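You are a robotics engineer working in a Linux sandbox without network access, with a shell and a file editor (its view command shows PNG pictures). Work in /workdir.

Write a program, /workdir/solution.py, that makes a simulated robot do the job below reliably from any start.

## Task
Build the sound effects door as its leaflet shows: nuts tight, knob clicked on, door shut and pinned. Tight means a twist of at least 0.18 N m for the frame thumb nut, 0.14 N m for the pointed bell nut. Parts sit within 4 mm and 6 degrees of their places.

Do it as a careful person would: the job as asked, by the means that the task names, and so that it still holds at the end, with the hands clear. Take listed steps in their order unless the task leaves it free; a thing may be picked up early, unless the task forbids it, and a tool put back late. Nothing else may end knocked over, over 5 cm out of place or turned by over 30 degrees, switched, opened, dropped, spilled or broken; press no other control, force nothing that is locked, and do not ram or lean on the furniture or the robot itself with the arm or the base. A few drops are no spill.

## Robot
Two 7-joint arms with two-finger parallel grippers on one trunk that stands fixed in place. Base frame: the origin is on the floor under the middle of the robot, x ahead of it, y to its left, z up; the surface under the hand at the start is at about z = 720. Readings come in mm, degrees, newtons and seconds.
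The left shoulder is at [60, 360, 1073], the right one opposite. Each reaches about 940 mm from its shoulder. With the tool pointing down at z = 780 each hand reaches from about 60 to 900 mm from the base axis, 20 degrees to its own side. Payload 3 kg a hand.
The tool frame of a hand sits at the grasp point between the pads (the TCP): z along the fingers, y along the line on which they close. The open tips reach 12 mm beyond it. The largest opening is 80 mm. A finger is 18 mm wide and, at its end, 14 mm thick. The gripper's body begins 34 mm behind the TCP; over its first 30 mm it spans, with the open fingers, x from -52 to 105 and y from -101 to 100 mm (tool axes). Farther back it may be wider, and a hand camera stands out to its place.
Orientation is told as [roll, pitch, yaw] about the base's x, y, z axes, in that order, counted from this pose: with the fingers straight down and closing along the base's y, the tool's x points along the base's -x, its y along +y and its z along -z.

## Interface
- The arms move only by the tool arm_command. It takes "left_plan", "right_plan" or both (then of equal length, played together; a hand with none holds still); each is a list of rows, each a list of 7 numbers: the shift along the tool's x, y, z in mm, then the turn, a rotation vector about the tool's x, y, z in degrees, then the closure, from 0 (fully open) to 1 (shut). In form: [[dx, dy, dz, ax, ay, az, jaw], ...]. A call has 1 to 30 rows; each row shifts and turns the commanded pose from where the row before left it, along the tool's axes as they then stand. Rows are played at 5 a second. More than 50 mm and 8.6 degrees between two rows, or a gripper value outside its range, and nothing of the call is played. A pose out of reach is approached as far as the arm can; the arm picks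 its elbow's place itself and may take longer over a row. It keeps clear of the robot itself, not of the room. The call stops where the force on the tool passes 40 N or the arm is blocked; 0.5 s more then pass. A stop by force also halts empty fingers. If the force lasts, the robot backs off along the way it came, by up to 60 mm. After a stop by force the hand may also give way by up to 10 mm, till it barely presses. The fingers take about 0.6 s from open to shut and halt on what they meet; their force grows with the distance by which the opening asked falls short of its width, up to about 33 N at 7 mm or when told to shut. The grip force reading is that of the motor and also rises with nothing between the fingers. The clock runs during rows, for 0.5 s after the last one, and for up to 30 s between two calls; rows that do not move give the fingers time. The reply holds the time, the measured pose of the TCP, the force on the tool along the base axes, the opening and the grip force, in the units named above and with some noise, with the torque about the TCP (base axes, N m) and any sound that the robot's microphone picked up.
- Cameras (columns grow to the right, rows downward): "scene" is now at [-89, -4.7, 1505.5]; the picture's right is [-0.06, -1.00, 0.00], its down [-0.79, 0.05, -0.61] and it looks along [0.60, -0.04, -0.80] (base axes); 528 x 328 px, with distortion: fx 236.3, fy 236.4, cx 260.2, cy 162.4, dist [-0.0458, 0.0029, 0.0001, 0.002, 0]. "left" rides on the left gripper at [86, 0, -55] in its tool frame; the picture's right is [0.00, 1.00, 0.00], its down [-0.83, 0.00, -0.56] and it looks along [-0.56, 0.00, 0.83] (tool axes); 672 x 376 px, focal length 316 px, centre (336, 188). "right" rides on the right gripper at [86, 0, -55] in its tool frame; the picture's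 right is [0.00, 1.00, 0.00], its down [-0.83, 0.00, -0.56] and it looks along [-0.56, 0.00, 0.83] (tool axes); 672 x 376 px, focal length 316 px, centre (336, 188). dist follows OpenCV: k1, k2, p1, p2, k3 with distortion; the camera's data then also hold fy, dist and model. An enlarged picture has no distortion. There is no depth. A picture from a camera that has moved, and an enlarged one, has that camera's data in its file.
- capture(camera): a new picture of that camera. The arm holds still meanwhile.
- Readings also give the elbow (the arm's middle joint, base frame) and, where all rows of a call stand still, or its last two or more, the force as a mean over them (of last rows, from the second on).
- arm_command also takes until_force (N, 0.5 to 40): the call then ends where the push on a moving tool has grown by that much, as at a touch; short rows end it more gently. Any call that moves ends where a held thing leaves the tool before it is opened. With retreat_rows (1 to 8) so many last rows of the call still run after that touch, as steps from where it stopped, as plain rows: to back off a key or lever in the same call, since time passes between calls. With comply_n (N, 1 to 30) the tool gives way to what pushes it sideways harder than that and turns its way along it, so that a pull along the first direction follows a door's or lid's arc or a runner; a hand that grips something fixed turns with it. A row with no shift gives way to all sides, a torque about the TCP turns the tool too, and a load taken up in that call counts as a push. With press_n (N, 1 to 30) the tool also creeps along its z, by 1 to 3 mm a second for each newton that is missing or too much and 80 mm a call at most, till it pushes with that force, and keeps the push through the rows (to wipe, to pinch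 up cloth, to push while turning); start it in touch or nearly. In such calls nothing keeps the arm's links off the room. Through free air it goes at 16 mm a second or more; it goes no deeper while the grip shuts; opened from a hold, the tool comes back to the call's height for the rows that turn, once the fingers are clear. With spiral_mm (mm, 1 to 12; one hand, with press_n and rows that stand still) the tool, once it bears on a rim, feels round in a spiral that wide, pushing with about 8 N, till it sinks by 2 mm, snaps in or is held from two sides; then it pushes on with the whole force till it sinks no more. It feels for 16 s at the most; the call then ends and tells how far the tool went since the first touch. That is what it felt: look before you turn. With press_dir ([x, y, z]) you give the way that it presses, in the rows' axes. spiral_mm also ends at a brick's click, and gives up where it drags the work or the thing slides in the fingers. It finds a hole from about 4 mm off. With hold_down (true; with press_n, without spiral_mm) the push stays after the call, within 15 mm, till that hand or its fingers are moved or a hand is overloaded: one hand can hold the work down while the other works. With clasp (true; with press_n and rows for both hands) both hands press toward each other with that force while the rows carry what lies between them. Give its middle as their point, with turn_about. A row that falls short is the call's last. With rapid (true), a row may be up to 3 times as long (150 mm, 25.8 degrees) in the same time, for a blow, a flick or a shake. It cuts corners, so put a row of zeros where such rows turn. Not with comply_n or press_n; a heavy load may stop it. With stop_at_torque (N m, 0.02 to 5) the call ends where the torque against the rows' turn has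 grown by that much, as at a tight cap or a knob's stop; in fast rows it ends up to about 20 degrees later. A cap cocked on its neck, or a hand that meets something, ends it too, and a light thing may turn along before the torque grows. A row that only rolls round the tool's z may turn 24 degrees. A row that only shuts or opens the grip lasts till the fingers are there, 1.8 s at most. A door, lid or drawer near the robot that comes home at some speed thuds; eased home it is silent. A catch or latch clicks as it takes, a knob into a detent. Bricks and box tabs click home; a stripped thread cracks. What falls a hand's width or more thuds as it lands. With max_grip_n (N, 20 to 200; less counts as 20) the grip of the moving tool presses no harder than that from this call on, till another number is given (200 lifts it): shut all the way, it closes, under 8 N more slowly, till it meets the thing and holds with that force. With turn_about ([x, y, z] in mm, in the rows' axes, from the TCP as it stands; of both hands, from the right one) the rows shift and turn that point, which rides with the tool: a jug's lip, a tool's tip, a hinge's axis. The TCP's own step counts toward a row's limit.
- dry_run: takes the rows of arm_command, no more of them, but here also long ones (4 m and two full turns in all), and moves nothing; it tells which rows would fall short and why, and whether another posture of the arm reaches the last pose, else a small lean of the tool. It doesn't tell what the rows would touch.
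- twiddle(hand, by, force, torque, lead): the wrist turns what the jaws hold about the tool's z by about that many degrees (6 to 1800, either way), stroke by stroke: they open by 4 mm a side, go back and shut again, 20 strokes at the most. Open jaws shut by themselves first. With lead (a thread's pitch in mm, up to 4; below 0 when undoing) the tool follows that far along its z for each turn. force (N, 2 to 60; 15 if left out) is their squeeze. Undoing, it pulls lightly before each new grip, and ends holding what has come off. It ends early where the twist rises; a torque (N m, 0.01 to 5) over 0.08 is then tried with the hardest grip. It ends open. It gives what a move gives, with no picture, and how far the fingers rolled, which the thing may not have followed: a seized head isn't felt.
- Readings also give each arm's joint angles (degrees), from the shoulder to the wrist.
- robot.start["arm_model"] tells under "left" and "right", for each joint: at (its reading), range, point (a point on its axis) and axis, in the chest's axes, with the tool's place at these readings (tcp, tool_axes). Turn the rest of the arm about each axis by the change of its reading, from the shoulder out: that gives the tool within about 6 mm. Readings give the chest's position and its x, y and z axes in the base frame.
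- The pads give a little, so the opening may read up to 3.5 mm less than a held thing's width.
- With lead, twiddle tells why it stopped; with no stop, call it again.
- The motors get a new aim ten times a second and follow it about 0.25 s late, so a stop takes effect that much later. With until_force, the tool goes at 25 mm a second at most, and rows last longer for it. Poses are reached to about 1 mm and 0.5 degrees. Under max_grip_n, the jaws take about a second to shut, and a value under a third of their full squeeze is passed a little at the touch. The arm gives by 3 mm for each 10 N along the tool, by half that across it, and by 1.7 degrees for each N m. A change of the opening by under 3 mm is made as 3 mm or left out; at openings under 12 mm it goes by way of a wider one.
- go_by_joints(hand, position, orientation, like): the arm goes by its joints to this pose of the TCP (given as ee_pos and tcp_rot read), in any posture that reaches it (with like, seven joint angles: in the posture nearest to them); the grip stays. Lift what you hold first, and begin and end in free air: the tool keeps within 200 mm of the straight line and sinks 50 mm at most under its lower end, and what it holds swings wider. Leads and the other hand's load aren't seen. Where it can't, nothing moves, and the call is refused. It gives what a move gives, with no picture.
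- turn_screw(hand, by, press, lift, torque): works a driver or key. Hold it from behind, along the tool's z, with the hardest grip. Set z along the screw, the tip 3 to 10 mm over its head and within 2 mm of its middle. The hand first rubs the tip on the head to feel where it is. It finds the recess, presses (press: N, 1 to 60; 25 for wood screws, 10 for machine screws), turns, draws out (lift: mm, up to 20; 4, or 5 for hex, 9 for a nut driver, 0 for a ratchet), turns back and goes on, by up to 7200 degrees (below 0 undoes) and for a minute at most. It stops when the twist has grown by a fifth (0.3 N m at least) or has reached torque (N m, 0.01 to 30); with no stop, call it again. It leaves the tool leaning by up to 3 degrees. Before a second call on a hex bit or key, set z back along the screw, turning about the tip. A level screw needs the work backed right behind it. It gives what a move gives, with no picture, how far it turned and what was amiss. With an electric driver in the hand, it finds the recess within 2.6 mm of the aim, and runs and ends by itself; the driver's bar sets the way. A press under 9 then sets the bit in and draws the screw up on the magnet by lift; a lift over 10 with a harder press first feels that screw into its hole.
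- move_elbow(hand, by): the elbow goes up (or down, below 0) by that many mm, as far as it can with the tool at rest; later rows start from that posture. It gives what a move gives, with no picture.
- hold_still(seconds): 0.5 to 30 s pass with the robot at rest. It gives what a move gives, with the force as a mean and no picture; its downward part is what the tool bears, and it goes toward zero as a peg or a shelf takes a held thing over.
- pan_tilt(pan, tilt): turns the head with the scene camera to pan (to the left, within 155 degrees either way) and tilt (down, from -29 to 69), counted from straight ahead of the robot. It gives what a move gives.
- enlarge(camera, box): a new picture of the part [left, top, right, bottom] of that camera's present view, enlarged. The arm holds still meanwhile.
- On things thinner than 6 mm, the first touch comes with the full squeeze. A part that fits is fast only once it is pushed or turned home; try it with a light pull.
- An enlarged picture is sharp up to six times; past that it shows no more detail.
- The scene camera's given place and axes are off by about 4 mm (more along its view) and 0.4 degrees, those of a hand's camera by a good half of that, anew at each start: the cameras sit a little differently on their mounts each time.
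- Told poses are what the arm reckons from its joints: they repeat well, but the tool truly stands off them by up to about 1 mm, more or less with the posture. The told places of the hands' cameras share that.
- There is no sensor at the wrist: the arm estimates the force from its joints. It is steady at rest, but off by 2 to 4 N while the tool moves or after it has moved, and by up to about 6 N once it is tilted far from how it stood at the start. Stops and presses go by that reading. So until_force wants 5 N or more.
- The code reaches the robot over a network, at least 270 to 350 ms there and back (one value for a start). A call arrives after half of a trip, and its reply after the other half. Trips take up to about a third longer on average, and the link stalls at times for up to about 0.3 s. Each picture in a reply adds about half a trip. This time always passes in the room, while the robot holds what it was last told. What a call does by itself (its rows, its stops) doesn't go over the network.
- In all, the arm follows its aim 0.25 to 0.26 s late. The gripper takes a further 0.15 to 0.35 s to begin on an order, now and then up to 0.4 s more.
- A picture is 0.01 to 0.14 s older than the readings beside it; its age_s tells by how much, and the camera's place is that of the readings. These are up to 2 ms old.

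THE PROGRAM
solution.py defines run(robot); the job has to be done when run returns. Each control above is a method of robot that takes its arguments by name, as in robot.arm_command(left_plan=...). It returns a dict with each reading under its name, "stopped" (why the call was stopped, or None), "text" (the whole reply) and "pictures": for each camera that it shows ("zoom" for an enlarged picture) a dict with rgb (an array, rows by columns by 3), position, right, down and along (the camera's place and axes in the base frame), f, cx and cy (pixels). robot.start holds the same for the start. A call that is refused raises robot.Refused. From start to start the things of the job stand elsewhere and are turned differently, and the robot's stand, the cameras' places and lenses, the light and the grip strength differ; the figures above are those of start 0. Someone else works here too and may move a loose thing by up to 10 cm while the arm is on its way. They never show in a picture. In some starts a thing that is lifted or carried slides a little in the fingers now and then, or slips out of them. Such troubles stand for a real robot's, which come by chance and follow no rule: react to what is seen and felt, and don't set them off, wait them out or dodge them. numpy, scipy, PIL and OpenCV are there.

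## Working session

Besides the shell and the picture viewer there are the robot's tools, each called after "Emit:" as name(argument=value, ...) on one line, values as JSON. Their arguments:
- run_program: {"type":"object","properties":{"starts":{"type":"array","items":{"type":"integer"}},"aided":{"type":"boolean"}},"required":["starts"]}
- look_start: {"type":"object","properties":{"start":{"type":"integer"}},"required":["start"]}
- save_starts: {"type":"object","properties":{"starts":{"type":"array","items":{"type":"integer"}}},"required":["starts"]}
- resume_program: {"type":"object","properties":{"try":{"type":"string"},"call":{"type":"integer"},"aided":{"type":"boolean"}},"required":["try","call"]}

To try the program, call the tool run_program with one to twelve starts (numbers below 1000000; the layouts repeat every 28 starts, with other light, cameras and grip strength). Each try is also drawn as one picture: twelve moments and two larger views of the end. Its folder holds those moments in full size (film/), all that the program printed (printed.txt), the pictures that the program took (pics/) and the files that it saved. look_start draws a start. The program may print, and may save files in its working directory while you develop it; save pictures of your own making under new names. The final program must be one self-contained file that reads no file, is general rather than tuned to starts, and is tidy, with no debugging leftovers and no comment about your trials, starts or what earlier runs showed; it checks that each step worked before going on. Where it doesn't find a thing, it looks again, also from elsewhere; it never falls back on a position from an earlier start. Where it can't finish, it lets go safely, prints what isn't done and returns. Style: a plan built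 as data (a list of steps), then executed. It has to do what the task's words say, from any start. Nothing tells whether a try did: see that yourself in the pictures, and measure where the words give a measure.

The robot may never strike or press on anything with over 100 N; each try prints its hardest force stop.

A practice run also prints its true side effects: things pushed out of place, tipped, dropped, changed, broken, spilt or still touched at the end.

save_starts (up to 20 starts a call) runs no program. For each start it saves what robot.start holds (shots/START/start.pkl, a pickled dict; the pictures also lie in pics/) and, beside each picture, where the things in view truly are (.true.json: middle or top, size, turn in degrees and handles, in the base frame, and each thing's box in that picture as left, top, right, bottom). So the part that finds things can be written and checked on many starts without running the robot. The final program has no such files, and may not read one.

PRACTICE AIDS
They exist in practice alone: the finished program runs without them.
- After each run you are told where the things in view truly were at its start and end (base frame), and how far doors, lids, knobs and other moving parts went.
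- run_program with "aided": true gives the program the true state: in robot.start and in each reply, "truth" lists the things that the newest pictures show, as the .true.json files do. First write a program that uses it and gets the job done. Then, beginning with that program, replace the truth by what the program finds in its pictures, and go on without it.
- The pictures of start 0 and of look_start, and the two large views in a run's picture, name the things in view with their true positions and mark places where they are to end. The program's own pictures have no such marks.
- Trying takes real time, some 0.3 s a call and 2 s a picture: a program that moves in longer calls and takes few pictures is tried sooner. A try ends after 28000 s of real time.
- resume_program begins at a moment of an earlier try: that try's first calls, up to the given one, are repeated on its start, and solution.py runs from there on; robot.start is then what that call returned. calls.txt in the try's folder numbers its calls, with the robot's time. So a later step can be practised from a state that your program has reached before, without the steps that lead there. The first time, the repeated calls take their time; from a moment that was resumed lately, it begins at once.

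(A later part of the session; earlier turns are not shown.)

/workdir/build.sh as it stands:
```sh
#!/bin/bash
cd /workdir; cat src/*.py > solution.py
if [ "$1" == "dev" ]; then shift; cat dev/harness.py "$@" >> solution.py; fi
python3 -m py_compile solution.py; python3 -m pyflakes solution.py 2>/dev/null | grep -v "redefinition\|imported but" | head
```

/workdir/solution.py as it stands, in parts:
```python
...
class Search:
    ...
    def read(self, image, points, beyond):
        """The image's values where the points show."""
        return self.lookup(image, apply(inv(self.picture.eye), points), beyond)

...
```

```bash
cd /workdir && cat src/80_skills.py
```

```text
# ---------------------------------------------------------------- handling parts


def look_at(cell, arm, part, least=0.5):
    """Measures a part with a hand's camera, and tells whether it is where it was thought to be."""
    picture = arm.capture()
    closer = cell.enlarge(picture, part.middle(), 80) if part.kind in ROUND else []
    return not cell.measure([picture] + closer, [part], least=least)


def close_on(arm, part, grip, spin=np.eye(4)):
    tool = part.pose @ spin @ grip.tool
    stopped = any(arm.line(goal, 4, until_force=7)["stopped"] for goal in (tool @ shift(0, 0, -25), tool))
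    if not stopped:
        arm.set_opening(0)
    if stopped or not grip.width - 5 < arm.opening < grip.width + 2:
        grip.cost += 1
        let_go(arm, grip)
        raise Trouble(f"the {arm.side} hand has not got the {part.name}")
    arm.load, arm.grip, arm.in_hand = part, grip, inv(grip.tool)


def let_go(arm, grip):
    arm.load = None
    arm.set_opening(grip.opening)
    arm.glide(arm.pose @ shift(0, 0, -STAND_OFF), 10)


def check_hold(cell, arm):
    if not look_at(cell, arm, arm.load):
        raise Trouble(f"the {arm.load.name} is not seen in the {arm.side} hand")


def check_place(cell, arm, part):
    if not look_at(cell, arm, part, 0.4 if part.faint else 0.72):
        part.lose()
        raise Trouble(f"the {part.name} is not where it was")


def pick_up(cell, part, stand):
    arm = stand.arm
    arm.other.park()
    arm.set_opening(stand.grip.opening)
    arm.travel(stand.postures[0])
    part.spin(stand.symmetry)
    check_place(cell, arm, part)
    close_on(arm, part, stand.grip)
    arm.glide(shift(0, 0, LIFT) @ arm.pose, 8)
    check_hold(cell, arm)


def hand_over(cell, part, giver, taker, postures):
    giving, taking, spin = postures
    taker.arm.park()
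    giver.arm.travel(giving[1])
    check_hold(cell, giver.arm)
    taker.arm.set_opening(taker.grip.opening)
    taker.arm.travel(taking[0])
    if not look_at(cell, taker.arm, part):
        taker.grip.cost += 1
        raise Trouble(f"the {taker.arm.side} hand does not see the {part.name}")
    close_on(taker.arm, part, taker.grip, spin)
    let_go(giver.arm, giver.grip)
    part.spin(spin)
    giver.arm.park()
    check_hold(cell, taker.arm)


def fetch(cell, part, way):
    """Brings a part into the last hand of a way, and returns that stand."""
    if not cell.holder(part):
        pick_up(cell, part, way.stands[0])
    for giver, taker, postures in zip(way.stands, way.stands[1:], way.meetings):
        hand_over(cell, part, giver, taker, postures)
    return way.stands[-1]


def set_down(cell, part, stand, spot, rest):
    """Lowers a held part till it meets the table, and lets it go."""
    arm, pose = stand.arm, spot @ rest @ stand.symmetry
    arm.other.park()
    arm.travel(stand.postures[2])
    height = 8 if look_at(cell, arm, part) else 30
    arm.glide(shift(0, 0, height) @ pose @ inv(arm.in_hand))
    if not arm.line(shift(0, 0, -height) @ pose @ inv(arm.in_hand), 1.5, until_force=5)["stopped"]:
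        raise Trouble(f"the {part.name} meets no table")
    part.pose, part.rest = pose, rest @ stand.symmetry
    let_go(arm, stand.grip)
    check_place(cell, arm, part)


def move_to_better_spot(cell, step, cost_as_it_lies=np.inf):
    """Tells whether a better spot for the step's part was found."""
    part, found = cell[step.part], way_to_better_spot(cell, step, cost_as_it_lies)
    if found:
        way, spot, rest = found
        set_down(cell, part, fetch(cell, part, way), spot, rest)
    return bool(found)


def sweep_clear(cell, part):
    """Pushes a part that no hand can grip towards open ground; it has to be found anew afterwards."""
    found = best_sweep(cell, part)
    if not found:
        raise Trouble(f"no hand reaches the {part.name}")
    arm, postures = found
    above, behind, pushed, away = arm.tool(postures)
    arm.other.park()
    arm.set_opening(0)
    arm.travel(postures[0])
    if not arm.line(behind, 4, until_force=7)["stopped"]:
        arm.line(pushed, 4, until_force=8)
    moved = (arm.pose[:3, 3] - behind[:3, 3]) * (1, 1, 0)
    arm.glide(shift(away[:3, 3] - pushed[:3, 3]) @ arm.pose, 8)
    part.pose = shift(moved) @ part.pose
    arm.park()
    part.lose()


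def put_away(cell, arm):
    """Sets a hand's load down on a free spot: lying if the hand can lay it, or else as it hangs."""
    part = arm.load
    for rest in RESTS[part.kind] + [resting(part.kind, part.pose[2, :3])]:
        for spot in free_spots(cell, part, rest)[:20]:
            for stand in picks(cell, part, spot @ rest, [arm.grip]):
                if stand.arm is arm:
                    return set_down(cell, part, stand, spot, rest)
    raise Trouble(f"no free spot is found for the {part.name}")


# ---------------------------------------------------------------- fitting parts


class Fitting:
    """The work on one step, once a hand holds its part."""

    def __init__(self, cell, step, stand):
        self.cell, self.step, self.stand, self.planned_seat = cell, step, stand, step.seat(cell)
        self.arm, self.part = stand.arm, cell[step.part]

    def tool(self, height, aside=(0, 0, 0), spin=0):
        """The tool's pose with the part so high over its seat."""
        over = shift(np.add(aside, height * Z)) @ turn(Z, spin)
        return self.step.seat(self.cell) @ over @ self.stand.symmetry @ inv(self.arm.in_hand)

    def height(self):
        return apply(inv(self.step.seat(self.cell)), self.part.pose[:3, 3])[2]

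    def pictures(self, arm, closely=True):
        picture = arm.capture()
        marks = apply(self.part.pose, self.step.marks) if closely else ()
        return [picture] + [closer for mark in marks for closer in self.cell.enlarge(picture, mark, 75)]

    def measure(self, pictures):
        """Measures the part and all that is built."""
        things = [self.part] + [thing for thing in self.cell.built() if thing is not self.part]
        unseen = self.cell.measure(pictures, things, needed=[self.part, self.cell[self.step.host]])
        if unseen:
            raise Trouble(f"the {unseen[0].name} is not where it should be")

    def hover(self, posts):
        """Brings the part to just over its place and measures it there."""
        watcher = self.arm.other
        watcher.park()
        self.arm.travel(self.stand.postures[0])
        watcher.travel(posts[-1])
        self.measure([picture for arm in (self.arm, watcher) for picture in self.pictures(arm, self.part.kind in ROUND)])
        self.arm.glide(self.tool(self.step.depth + HOVER, self.step.lead_in))
        self.arm.glide(self.tool(self.step.depth + HOVER), 8)
        pictures = self.pictures(self.arm)
        for posture in posts[::-1]:
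            watcher.travel(posture)
            pictures += self.pictures(watcher)
        self.measure(pictures)

    def enter(self, down_to, force):
        self.arm.glide(self.tool(self.step.depth + 3), 3)
        return self.arm.line(self.tool(down_to), 2, until_force=force)

    def release(self):
        self.part.fitted_by = self.step
        let_go(self.arm, self.stand.grip)

    def lower(self):
        """Lets a part down into its place, and wiggles it if it binds on the way."""
        self.enter(-2.5, 12)
        if 2.5 < self.height() < self.step.depth - 2:
            heights = np.arange(self.height(), -2.5, -1.0)
            self.arm.play([self.tool(height, spin=0.7 * np.sin(k * np.pi / 3)) for k, height in enumerate(heights)],
                          until_force=24)
        if self.height() > 2.5:
            raise Trouble(f"the {self.part.name} does not go in")
        self.release()
        self.part.pose = self.step.seat(self.cell) @ self.stand.symmetry

    def hang(self):
        self.enter(-2, 12)
        if self.height() > 2.5:
            raise Trouble("the door does not go onto its pintles")
        self.arm.line(door_seat(self.cell, self.cell.ajar - NEARLY_SHUT) @ inv(self.arm.in_hand), 2)
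        self.release()

    def click(self):
        """Squeezes the knob home between its hand and the other hand's fingertips behind the door."""
        worker, backer, seat, postures = self.arm, self.arm.other, self.step.seat(self.cell), self.stand.backing
        push, moved = -seat[:3, 2], seat @ inv(self.planned_seat)
        backer.set_opening(0)
        backer.travel(postures[0])
        backer.glide(shift(-8.5 * push) @ moved @ backer.tool(postures[1]), 5)
        self.enter(2, 8)
        if self.height() > 5:
            raise Trouble("the knob does not go onto its spindle")
        aims, before = {arm: arm.pose[:3, 3] for arm in (worker, backer)}, worker.reading("ft_force")
        moves, heard = {worker: 1.2 * push, backer: -1.0 * push}, None
        while not heard and (before - worker.reading("ft_force")) @ push < 34 and self.height() > -10:
            heard = self.cell.nudge(moves).get("heard")
            aims = {arm: aims[arm] + moves[arm] for arm in aims}
        self.cell.nudge({arm: ((arm.pose[:3, 3] - aims[arm]) @ push + 3 * (arm is backer)) * push for arm in aims}, 3)
        backer.glide(backer.tool(postures[0]))
        if not heard:
            raise Trouble("the knob does not click")
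        self.part.fast = True
        self.release()

    def bolt(self):
        """Sets the pin into the hasp, leads the hasp over the latch and lets the pin drop through both."""
        self.enter(PIN_SHANK - 6.5, 8)
        if self.height() > PIN_SHANK - 4.5:
            raise Trouble("the pin does not go into the hasp")
        self.cell.move(self.cell["door"], door_seat(self.cell, 0))
        latch = apply(self.cell["latch post"].pose, LATCH_EYE)
        aside = apply(inv(self.step.seat(self.cell)), latch) * (1, 1, 0)
        self.arm.line(self.tool(PIN_SHANK - 7.5, aside), 1.5, until_force=8)
        self.arm.line(self.tool(self.step.drop, aside), 2, until_force=8)
        if self.height() > self.step.drop + 2:
            raise Trouble("the pin does not go into the latch")
        self.release()
        self.part.pose = self.step.seat(self.cell) @ self.stand.symmetry

    def screw(self):
        """Sets a nut on its stud and turns it tight."""
        self.enter(2, 6)
        if self.height() > self.step.depth - 2.5:
            raise Trouble(f"the {self.part.name} does not go onto its stud")
        self.part.fitted_by, self.arm.load = self.step, None
        self.tighten()

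    def tighten(self):
        """Takes a nut that stands on its stud anew along the stud's axis and turns it tight."""
        arm, grip = self.arm, self.stand.grip
        arm.set_opening(grip.opening)
        arm.glide(self.step.seat(self.cell) @ shift(0, 0, self.height() + 1) @ self.stand.symmetry @ grip.tool, 4)
        arm.other.park()
        before = arm.pose[2, 3]
        self.part.fast = twiddle_tight(arm, self.step.torque)
        self.part.pose = shift(0, 0, arm.pose[2, 3] - before) @ self.part.pose
        self.release()
        if not self.part.fast:
            raise Trouble(f"the {self.part.name} does not get tight")
        self.part.pose = self.step.seat(self.cell) @ self.stand.symmetry

    def carry_out(self, posts):
        self.hover(posts)
        try:
            self.step.drive(self)
        except Trouble:
            if self.arm.load:
                self.arm.line(self.tool(self.step.depth + HOVER), 3)
            raise


def twiddle_tight(arm, torque):
    """Turns a nut till its twist is well over the given torque, and tells whether that came about."""
    for margin in (1.4, 1.4, 1.4, 1.4, 1.2):
        reply = arm.cell.call("twiddle", hand=arm.side, by=1080, torque=margin * torque, lead=1.0)
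        arm.jaw = 1 - arm.opening / 80
        if reply["stopped"]:
            return "torque asked for" in reply["stopped"]
    return False
```

```bash
cd /workdir && cat src/85_actions.py src/90_plan.py src/95_run.py; cat dev/harness.py
```

```text
# ---------------------------------------------------------------- the actions of the plan


def bring_within_reach(cell, step):
    """Moves a part to a better spot now, if it can, where it could not be fitted well from where it lies."""
    part = cell[step.part]
    with foreseeing(cell, step):
        cost = np.inf if cell.holder(part) else way_to_fit(cell, step).cost
    part.handy = cost < GOOD_ENOUGH or move_to_better_spot(cell, step, cost)
    if cell.holder(part):
        put_away(cell, cell.holder(part))


def look_over(cell, part):
    """Pictures of a part from wherever a hand sees it well."""
    picture = hand_view(cell, part.middle(), 280, 50)
    if picture is None:
        raise Trouble(f"no hand can see the {part.name}")
    return [picture] + cell.enlarge(picture, part.middle(), 140)


def seen_on_frame(cell, part, pictures, least=0.5):
    things = [part] + [thing for thing in cell.built() if thing is not part]
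    return not cell.measure(pictures, things, needed=[part], least=least)


def inspect(cell, step, pictures):
    """Checks that a part sits in its place."""
    part = cell[step.part]
    if not seen_on_frame(cell, part, pictures):
        part.lose()
        raise Trouble(f"the {part.name} is not seen in its place")
    error = inv(step.seat(cell)) @ part.pose
    if np.linalg.norm(apply(error, step.pivot) - step.pivot) > 3 or angle_between(error[:3, 2], Z) > 5:
        part.fast = False
        if not step.torque:
            part.rest_as_it_is()
        raise Trouble(f"the {part.name} is not home")


def found_in_place(cell, step):
    """Whether a part that was lost close to its place is there after all, or on the way in."""
    part, seat = cell[step.part], step.seat(cell)
    if np.linalg.norm(apply(seat, part.centre) - part.last_seen) > 100 or step.backed and not part.fast:
        return False
    with supposing(cell):
        part.pose = seat
        pictures = look_over(cell, part)
    for height in np.arange(0, step.depth, 5):
        part.pose, part.fitted_by = seat @ shift(0, 0, height), step
        if seen_on_frame(cell, part, pictures, CONFIRMED):
            return True
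    part.pose, part.fitted_by = None, None
    return False


def tighten_again(cell, step):
    stand = min(placings(cell, step), key=lambda stand: stand.cost, default=None)
    if not stand:
        raise Trouble(f"no hand reaches the {step.part}")
    fitting = Fitting(cell, step, stand)
    stand.arm.travel(stand.postures[0])
    fitting.measure(fitting.pictures(stand.arm))
    fitting.tighten()


def make_room(cell, part):
    """Moves a neighbour away that keeps the hands from a part, and tells whether that was done."""
    for step in PLAN[len(cell.done):]:
        other = cell[step.part]
        if other is not part and other in cell.loose() and near_to(part.points(), other.points(), 70).any():
            with supposing(cell):
                other.pose = None
                freed = picks(cell, part, part.pose)
            if freed and persist(cell, move_to_better_spot, step):
                return True
    return False


def fit_part(cell, step):
    part = cell[step.part]
    if part.fitted_by:
        if step.torque and not part.fast:
            tighten_again(cell, step)
        return inspect(cell, step, look_over(cell, part))
    way, posts = watched_way(cell, step)
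    if not way and move_to_better_spot(cell, step):
        way, posts = watched_way(cell, step)
    if not way:
        if not cell.holder(part) and not make_room(cell, part):
            sweep_clear(cell, part)
        raise Trouble(f"no way was found to fit the {part.name}")
    fitting = Fitting(cell, step, way.stands[-1])
    fetch(cell, part, way)
    fitting.carry_out(posts)
    inspect(cell, step, fitting.pictures(fitting.arm) + fitting.pictures(fitting.arm.other, not step.torque))
    fitting.arm.other.park()


def door_ajar(cell):
    return -azimuth((inv(cell["hinge post"].pose) @ cell["door"].pose)[:2, 0])


def shut_door(cell, step):
    """Takes an open door by its top and swings it to."""
    door = cell["door"]
    if door_ajar(cell) < NEARLY_SHUT + 2:
        return
    stand = min(swings(cell, door_ajar(cell)), key=lambda stand: stand.cost, default=None)
    if not stand:
        raise Trouble("no hand can shut the door")
    arm = stand.arm
    arm.other.park()
    arm.set_opening(stand.grip.opening)
    arm.travel(stand.postures[0])
    if cell.measure([arm.capture()], cell.built(), needed=[door]):
        raise Trouble("the door is not where it was")
    close_on(arm, door, stand.grip)
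    start, ajar = arm.pose, door_ajar(cell)
    try:
        arm.expect_free(arm.play([door_seat(cell, angle) @ inv(door_seat(cell, ajar)) @ start
                                  for angle in np.linspace(ajar, 0.5, int(ajar / 2) + 2)[1:]]))
    finally:
        let_go(arm, stand.grip)
    if cell.measure([arm.capture()], cell.built(), needed=[door]) or door_ajar(cell) > NEARLY_SHUT + 2:
        raise Trouble("the door is not shut")


# ---------------------------------------------------------------- the plan


@dataclass(eq=False)
class Step:
    """One step of the leaflet. A part that is fitted goes in along its own -z."""
    title: str
    part: str
    host: str                       # what it is fitted to
    seat: object                    # its pose at the end of the step, as a function of the cell
    depth: float = 0                # how far it goes in from the first contact
    marks: tuple = ((0, 0, 0),)     # its points that make that contact
    drive: object = Fitting.lower   # how it is taken home
    action: object = fit_part
    tilt: float = 120               # how far the tool may lean from the part's axis
    lead_in: tuple = (0, 0, 35)     # from where it comes to hover over its seat
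    backed: float = 0               # how far behind its seat the other hand takes the push
    torque: float = 0               # the twist (N m) from which it is tight
    drop: float = 0                 # how far short of its seat it may be let go
    pivot: tuple = (0, 0, 0)        # round which point it has play once it is in
    play: tuple = (0.5, 0.5, 1.5, 1, 1, 0.01)


def on(host, pose):
    return lambda cell: cell[host].pose @ pose


def door_seat(cell, ajar=NEARLY_SHUT):
    return cell["hinge post"].pose @ shift(PINTLE) @ turn(Z, -ajar) @ shift(-KNUCKLE)


def lintel_seat(cell):
    left, right = (apply(cell[post].pose, POST_HEIGHT * Z) for post in ("hinge post", "latch post"))
    return shift((left + right) / 2) @ turn(Z, azimuth(right - left))


def post_step(post, x):
    return Step(f"stand the {post} in its socket", post, "plinth", on("plinth", shift(x, SOCKET_Y, 0)),
                TENON_LENGTH, ((0, 0, -TENON_LENGTH),), play=(0.3, 0.3, 1.5, 0.7, 0.7, 1))


def nut_step(nut, post):
    return Step(f"tighten a thumb nut on the {post}", nut, post, on(post, shift(0, 0, POST_HEIGHT + LINTEL_HEIGHT)),
                STUD_TOP - POST_HEIGHT - LINTEL_HEIGHT, drive=Fitting.screw, tilt=NUT_LEAN, torque=0.18)


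HINGED = {"pivot": KNUCKLE, "play": (0.4, 0.4, 1.5, 0.4, 0.4, 4)}
PLAN = [
    post_step("hinge post", -SOCKET_X),
    post_step("latch post", SOCKET_X),
    Step("hang the door", "door", "hinge post", lambda cell: door_seat(cell, cell.ajar),
         20.2, (KNUCKLE, KNUCKLE + HINGE_SPACING * Z), Fitting.hang, lead_in=(0, -50, 0), **HINGED),
    Step("click the knob on", "knob", "door", on("door", SPINDLE), 9.3, drive=Fitting.click, tilt=60, backed=DOOR_BACK),
    Step("shut the door", "door", "hinge post", door_seat, drive=None, action=shut_door, **HINGED),
    Step("pin the door", "pin", "door", on("door", shift(HASP_EYE - PIN_SHANK * Z)), PIN_SHANK, drive=Fitting.bolt,
         tilt=90, lead_in=(0, 0, 20), drop=9, pivot=(0, 0, PIN_SHANK), play=(0.5, 0.5, 1.5, 3, 3, 0.01)),
    Step("lay the lintel on the posts", "lintel", "plinth", lintel_seat, STUD_TOP - POST_HEIGHT,
         ((-SOCKET_X, 0, 0), (SOCKET_X, 0, 0)), tilt=20, play=(1, 1, 1.5, 0.5, 0.5, 0.5)),
    nut_step("first nut", "hinge post"),
    nut_step("second nut", "latch post"),
    Step("put the dome on", "dome", "lintel", on("lintel", shift(0, 0, DOME_SEAT)), BELL_STUD_TOP - DOME_SEAT, tilt=45),
    Step("tighten the bell nut", "bell nut", "lintel", on("lintel", shift(0, 0, DOME_SEAT + DOME_HEIGHT)),
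         BELL_STUD_TOP - DOME_SEAT - DOME_HEIGHT, drive=Fitting.screw, tilt=NUT_LEAN, torque=0.14),
]


# ---------------------------------------------------------------- carrying out the plan

TRIES = 8


def feel_hands(cell):
    """Notes what has slipped out of a hand."""
    for arm in cell.arms:
        if arm.load:
            arm.play([arm.pose] * 5)
            if arm.opening < 1.5:
                arm.load.lose()
                arm.load = None


def look_round(cell, part):
    """Finds the parts anew that a fallen one has knocked aside."""
    for other in cell.loose():
        if other is not part and not other.firm and near_to(part.points(), other.points(), 25).any():
            if cell.measure(look_over(cell, other), [other], least=CONFIRMED):
                other.lose()
                locate(cell, other, other.last_seen, fallen=True)


def recover(cell, step, afresh):
    """Takes the hands away after trouble, and finds the frame, the step's part and what has moved."""
    feel_hands(cell)
    part, plinth = cell[step.part], cell["plinth"]
    for arm in cell.arms:
        if arm.load and (afresh or arm.load is not part or not look_at(cell, arm, part)):
            put_away(cell, arm)
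    overview = cell.overview()
    if cell.measure([overview], cell.built(), needed=[plinth]):
        locate(cell, plinth, plinth.middle(), fallen=False)
    follow_moves(cell, Search(overview))
    for thing in cell.loose():
        thing.handy = False
    if part.pose is None and not found_in_place(cell, step):
        locate(cell, part, part.last_seen, fallen=True)
        part.faint = np.linalg.norm(part.middle() - part.last_seen) < 8
        look_round(cell, part)


def persist(cell, action, step):
    for attempt in range(TRIES):
        try:
            if attempt or cell[step.part].pose is None:
                recover(cell, step, afresh=attempt % 3 == 0)
            return action(cell, step)
        except Trouble as trouble:
            print(f"Trouble with the step '{step.title}': {trouble}.")
    raise Trouble(f"the step '{step.title}' is given up")


def prepare(cell):
    for _ in range(3):
        try:
            find_kit(cell)
            return choose_ajar(cell)
        except Trouble as trouble:
            print(f"Trouble with finding the kit: {trouble}.")
    raise Trouble("the kit is not found")


def stand_down(cell):
    """Sets down what is still held and takes the hands away."""
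    for _ in range(TRIES):
        try:
            feel_hands(cell)
            for arm in cell.arms:
                if arm.load:
                    put_away(cell, arm)
            return cell.park()
        except Trouble as trouble:
            print(f"Trouble with clearing the hands: {trouble}.")


def run(robot):
    cell = Cell(robot)
    try:
        prepare(cell)
        for step in PLAN:
            for coming in 2 * PLAN[len(cell.done):]:
                if coming.drive and not cell[coming.part].handy:
                    persist(cell, bring_within_reach, coming)
            persist(cell, step.action, step)
            cell.done.append(step)
    except Trouble as trouble:
        print(f"Stopping: {trouble}.")
    stand_down(cell)
    left = [step.title for step in PLAN[len(cell.done):]]
    print(f"Not done: {'; '.join(left)}." if left else "The door is built, shut and pinned.")


# ======== development harness
import resource, pickle, time, zlib, base64, os, traceback, builtins
np.set_printoptions(precision=2,suppress=True,linewidth=170)
RESUME=None
LOG=[]; HEAD=[]
def log(*a):
    LOG.append(' '.join(map(str,a)))
    if LIVE: open('log.txt','a').write(LOG[-1]+'\n')
LIVE=[]
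def head(*a): log(*a); HEAD.append(' '.join(map(str,a)))
class Logged:
    def __init__(s,robot,n=0):
        s._r=robot; s.start=robot.start; s.Refused=robot.Refused; s.log=[]; s.n=n; s.truth={}; s.clock=0; s.note(robot.start)
    def note(s,r):
        s.clock=r.get('clock',s.clock)
        if r.get('truth'): s.last_truth=r['truth']
        for t in r.get('truth') or []:
            k=t['name']
            if k=='frame thumb nut':
                s.nuts=[q for q in getattr(s,'nuts',[]) if np.linalg.norm(np.subtract(q['centre'],t['centre']))>20]+[t]
            s.truth[k]=t
    def __getattr__(s,n):
        if n in('nuts','last_truth'): raise AttributeError(n)
        def f(**kw):
            s.n+=1
            try: r=getattr(s._r,n)(**kw)
            except s._r.Refused as e:
                head(f'  [{s.n}] REFUSED {n}: {e}'); raise
            s.log.append((s.n,n,kw,{k:v for k,v in r.items() if k not in('pictures',)})); s.note(r)
            extra=[l for l in r.get('text','').split('\n') if not l.startswith(('left_','right_','clock','chest','head pan','stops so far','left joints allow','right joints allow'))]
            if n not in('capture','enlarge') and (extra or r.get('stopped') or 'until_force' in kw):
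                h='left' if 'left_plan' in kw or kw.get('hand')=='left' else 'right'
                if extra or r.get('stopped') or np.linalg.norm(r[h+'_ft_force'])>5: log(f'  [{s.n}] {n} {h} F={r[h+"_ft_force"]} z={r[h+"_ee_pos"][2]} w={r[h+"_grip_width"]} stopped={(r.get("stopped") or "").replace("the force on the tool changed by as much as until_force asks","TOUCH")[:110]}',*[e for e in extra if str(r.get('stopped')) not in e])
            return r
        return f
TRUE={'door plinth':'plinth','hinge post':'hinge post','latch post':'latch post','small door':'door','lintel':'lintel','bell dome':'dome','locking pin':'pin','china door knob':'knob','frame thumb nut':'nut','pointed bell nut':'bell nut','slotted door rest':'door rest','door leaflet':'leaflet','pin block':'pin block'}
def true_poses(things):
    out={}
    for t in things:
        n=TRUE.get(t['name'])
        if n is None: continue
        x,y,z=t['centre']; T=shift(x,y,720)@turn(Z,t['yaw'])
        if n=='nut': n='second nut' if 'first nut' in out else 'first nut'
        if n=='door': T=T@shift(-2.2,11,0)
        if n=='pin': T=T@turn(Z,90)
        out[n]=T@LAID_OUT['thumb nut' if n.endswith('t nut') or n.endswith('d nut') else n]
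    return out
def hull_bare(cell):
    from scipy.spatial import Delaunay
    D=Delaunay(np.vstack([t.points()[::10,:2] for t in cell.known()]))
    cell.table=Table.__new__(Table); cell.table.clutter=np.zeros((0,3)); cell.table.margin=lambda p:np.where(D.find_simplex(p[...,:2])>=0,100,0)
def wtxt(w): return '>'.join(f'{s.arm.side[0]}{s.grip.tilt:.0f}'+(f'@{s.grip.tool[2,3]:.0f}' if s.grip.tool[2,3]>40 or s.grip.tool[2,3]<0 else '') for s in (w.stands if w.meetings else w.stands[:1]))+f' {w.cost:.1f}'
THING_KEYS=('shape','skin','symmetries','fitted_by','body')
def get_state(c):
    return dict(things={n:({k:v for k,v in t.__dict__.items() if k not in THING_KEYS},t.fitted_by and PLAN.index(t.fitted_by)) for n,t in c.things.items()},
                arms=[(a.jaw,a.lens,a.load and a.load.name,a.in_hand,a.grip and a.grip.tool) for a in c.arms],
                readings={k:v for k,v in c.readings.items() if k not in('pictures','truth','text')},n=c.robot.n,
                table=c.table and (c.table.clutter,c.table.margins),
                extra={k:v for k,v in c.__dict__.items() if k not in('robot','readings','arms','things','table','done')},ndone=len(c.done))
def set_state(c,S):
    for n,(d,k) in S['things'].items(): c[n].__dict__.update(d); c[n].fitted_by=None if k is None else PLAN[k]
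    for a,(j,l,n,h,g) in zip(c.arms,S['arms']):
        a.jaw,a.lens,a.load,a.in_hand=j,l,n and c[n],h
        if n: a.grip=min(grips_for(c[n].kind),key=lambda q:np.abs(q.tool-g).sum())
    if S['table']:
        t=c.table=Table.__new__(Table); t.clutter,t.margins=S['table']
        x,y=np.indices(t.CELLS)*t.CELL+t.CORNER[:,None,None]; t.grid=np.dstack([x,y,0*x+TABLE_Z])
    c.__dict__.update(S.get('extra',{})); c.done=PLAN[:S.get('ndone',0)]
def pack(p):
    d={k:v for k,v in p.__dict__.items() if k not in('_smooth','rgb') and not k.startswith('_')}; d['jpg']=cv2.imencode('.jpg',np.uint8(p.rgb),[1,97,cv2.IMWRITE_JPEG_SAMPLING_FACTOR,cv2.IMWRITE_JPEG_SAMPLING_FACTOR_444])[1]; return d
def unpack(d):
    p=Picture.__new__(Picture); p.__dict__.update(d); p.rgb=cv2.imdecode(d['jpg'],1); p._smooth={}; return p
def fmt(d): return '['+' '.join('%.1f'%x for x in d)+']'
EXAMS=[]; MEAS=[]; STATES={}; FINDS=[]; CELL=[]
def wrap(owner,name):
    def deco(f):
        old=owner[name] if isinstance(owner,dict) else getattr(owner,name)
        new=lambda *a,**k:f(old,*a,**k)
        owner.__setitem__(name,new) if isinstance(owner,dict) else setattr(owner,name,new)
    return deco
def truth_of(c,name):
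    k={v:k for k,v in TRUE.items()}.get(name)
    ts=[c.robot.truth[k]] if k in c.robot.truth else getattr(c.robot,'nuts',[])[-2:] if not k else []
    return ' '.join(f"{t['centre']} yaw {t['yaw']} tilt {t.get('tilt')}" for t in ts)
def instrument():
    g=globals(); last={}; packed={}
    @wrap(Cell,'attempt')
    def _(old,c,*a,**k):
        r=old(c,*a,**k); last['all'].append(r[1]); return r
    @wrap(Cell,'measure')
    def _(old,c,pictures,things,*a,**k):
        S=get_state(c); before=[t.pose for t in things]; hb=[c.holder(t) and c.holder(t).in_hand for t in things]; last['all']=[]
        r=old(c,pictures,things,*a,**k); sh=max(last['all'],key=sum)
        MEAS.append(dict(state=S,after=get_state(c),pictures=[pack(p) for p in pictures],things=[t.name for t in things],shares=sh))
        msg=[]
        for t,b,h,s in zip(things,before,hb,sh):
            d=twist(c.holder(t).in_hand@inv(h)) if h is not None else twist(inv(b)@t.pose)
            if t is things[0] or s<.7 or np.abs(d).max()>1.5 and t.name in('plinth','door'):
                msg.append(f'{t.name}{"*" if h is not None else ""} {s:.2f}'+(' '+fmt(d) if np.abs(d).max()>.95 else ''))
        log(f'  [{c.robot.n}] m{len(MEAS)-1} {pictures[0].camera[0]}{len(pictures)}',' | '.join(msg),'UNSEEN' if r else '')
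        return r
    @wrap(g,'sightings')
    def _(old,c,search,t,rests,middle,radius,lean=0):
        S=get_state(c); r=old(c,search,t,rests,middle,radius,lean); p=search.picture
        if not hasattr(p,'_packed'): p._packed=pack(p)
        FINDS.append(dict(state=S,pic=p._packed,lens=p.lens,thing=t.name,rests=rests,middle=middle,radius=radius,lean=lean,found=r[:4],truth=getattr(c.robot,'last_truth',None)))
        o=[s for s,P,_ in r if P is not None and r[0][1] is not None and (gap(P,r[0][1])[0]>10 or t.kind in('plinth','door','pin') and angle_between(P[:3,0]+P[:3,2],r[0][1][:3,0]+r[0][1][:3,2])>20)]
        if radius!=130 or r[0][1] is not None and np.linalg.norm(apply(r[0][1],t.centre)-t.middle())>8: log(f'  [{c.robot.n}] f{len(FINDS)-1} {p.camera} {t.name} {r[0][0]:.2f}/{max(o,default=0):.2f}',r[0][1] is not None and fmt(apply(r[0][1],t.skin).mean(axis=0)),truth_of(c,t.name))
        return r
    @wrap(g,'fetch')
    def _(old,c,part,way): log(f'  fetch {part.name} {wtxt(way)}'); return old(c,part,way)
    @wrap(Arm,'travel')
    def _(old,a,goal,*x,**k):
        old(a,goal,*x,**k); cl=a.cell.room().clearance(a.link_solids(a.joints),60)[0]
        if cl<25: log('  links clear',cl.round(),'dev',(a.joints-goal).round())
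    @wrap(Fitting,'enter')
    def _(old,f,*a):
        r=old(f,*a); log('  height %.1f'%f.height()); return r
    @wrap(g,'persist')
    def _(old,c,action,st):
        label=action.__name__.split('_')[0]+' '+st.part
        if RESUME and label in RESUME_DONE and action is not bring_within_reach: return
        if RESUME and action is bring_within_reach and 'fit '+st.part in RESUME_DONE: return
        mark(c,label); first=[RESUME and RESUME_STATE.pop('recover',0)]
        def act(c,st):
            if first.pop() if first else 0: raise Trouble('resumed')
            return action(c,st)
        old(c,act,st); DONE.append(label)
        if action is fit_part: log('  seat error',fmt(twist(inv(st.seat(c))@c[st.part].pose)),truth_of(c,st.part))
    @wrap(g,'recover')
    def _(old,c,*a,**k):
        mark(c,f'recover {c.robot.n}'); return old(c,*a,**k)
    @wrap(g,'find_kit')
    def _(old,c):
        CELL.append(c)
        if RESUME: set_state(c,RESUME_STATE); c.done=[]; g['choose_ajar']=lambda c:0; return
        old(c); log('lenses',*[fmt(twist(inv(LENS)@a.lens)) for a in c.arms],fmt(twist(c.scene_lens)),'clutter',len(c.table.clutter))
    @wrap(g,'weigh')
    def _(old,c,t,pose,rest,pictures,searches):
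        r=old(c,t,pose,rest,pictures,searches); last.setdefault('cases',[]).append(r); last['pics']=pictures; return r
    @wrap(g,'examine')
    def _(old,c,t,pose):
        last['cases']=[]; last['pics']=[]; S=get_state(c); t0=time.process_time(); r=old(c,t,pose); cs=best_first(last['cases'])
        EXAMS.append(dict(state=S,after=get_state(c),thing=t.name,pose=pose,pictures=[pack(p) for p in last['pics']],cases=cs,truth=getattr(c.robot,'last_truth',None)))
        desc=lambda q:f"{q[0]:.2f} {'free' if q[2] is None else 'rest'} {fmt(apply(q[1],t.centre))} up {q[1][2,:3].round(2)}"
        rival=[q for q in cs if abs(q[1][2,2]-cs[0][1][2,2])>.3 or t.kind not in ROUND+('lintel',) and gap(q[1],cs[0][1])[1]>15]
        log(f'  [{c.robot.n}] x{len(EXAMS)-1} EXAMINE {t.name}',*map(desc,cs[:1]),'| rival',*map(desc,rival[:1]),'| true',truth_of(c,t.name),'%.0fs'%(time.process_time()-t0)); return r
    g['print']=lambda *a:head(f'[{CELL[0].robot.n}]',*a)
DONE=[]; HOOKS=[]
def mark(c,label):
    STATES[label]={**get_state(c),'done':list(DONE)}
    if not label.startswith('bring'): log(f'== {label} call {c.robot.n} t={c.robot.clock:.0f} cpu={time.process_time():.0f} mem={resource.getrusage(0).ru_maxrss//1000}')
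real_run=run
def run(robot):
    global RESUME_STATE,RESUME_DONE
    LIVE.append(1); instrument(); r=Logged(robot); [h(robot) for h in HOOKS]
    if RESUME:
        S=RESUME_STATE=pickle.loads(zlib.decompress(base64.b64decode(RESUME))); RESUME_DONE=S['done']; DONE.extend(S['done']); r.n=S['n']
        r.start={**S['readings'],**robot.start,'arm_model':S['readings']['arm_model'],'pictures':{'scene':S['scene']}}
    try: real_run(r)
    except Exception: head(traceback.format_exc(-3))
    finally:
        if CELL: mark(CELL[0],'end')
        sc=dict(r.start['pictures']['scene']); sc['rgb']=np.zeros_like(sc['rgb'])
        pickle.dump(dict(meas=MEAS,states=STATES,log=r.log,finds=FINDS,exams=EXAMS,scene=sc),open('dev.pkl','wb'))
        open('log.txt','w').write('\n'.join(LOG)+'\n'); builtins.print('\n'.join(h[:150] for h in HEAD[-6:]))
```

```bash
cd /workdir && ./build.sh && awk 'length>120 {print FILENAME": "FNR": "length}' src/*.py; python3 -m pyflakes solution.py | head; python3 - <<'E'
import re,collections
s=open('/workdir/solution.py').read()
import ast
t=ast.parse(s)
names=collections.Counter(re.findall(r'[A-Za-z_][A-Za-z_0-9]*',s))
defs=set()
for n in ast.walk(t):
    if isinstance(n,(ast.FunctionDef,ast.ClassDef)): defs.add(n.name)
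    if isinstance(n,ast.Name) and isinstance(n.ctx,ast.Store): defs.add(n.id)
    if isinstance(n,ast.Attribute) and isinstance(n.ctx,ast.Store): defs.add(n.attr)
    if isinstance(n,ast.arg): defs.add(n.arg)
print([d for d in defs if names[d]<2])
E
```

```text
src/47_find.py: 74: 132
src/47_find.py: 185: 127
src/47_find.py: 216: 128
src/55_grips.py: 35: 123
src/55_grips.py: 97: 123
src/60_arm.py: 98: 124
src/60_arm.py: 218: 123
src/60_arm.py: 242: 121
src/70_cell.py: 128: 121
src/70_cell.py: 146: 122
src/75_choice.py: 57: 125
src/75_choice.py: 117: 122
src/75_choice.py: 237: 124
src/75_choice.py: 298: 126
src/75_choice.py: 309: 126
src/75_choice.py: 314: 122
src/77_survey.py: 33: 121
src/77_survey.py: 83: 128
src/77_survey.py: 133: 127
src/77_survey.py: 147: 128
src/77_survey.py: 182: 127
src/77_survey.py: 187: 124
src/80_skills.py: 169: 121
['__getitem__']
python3.13: No module named pyflakes
```

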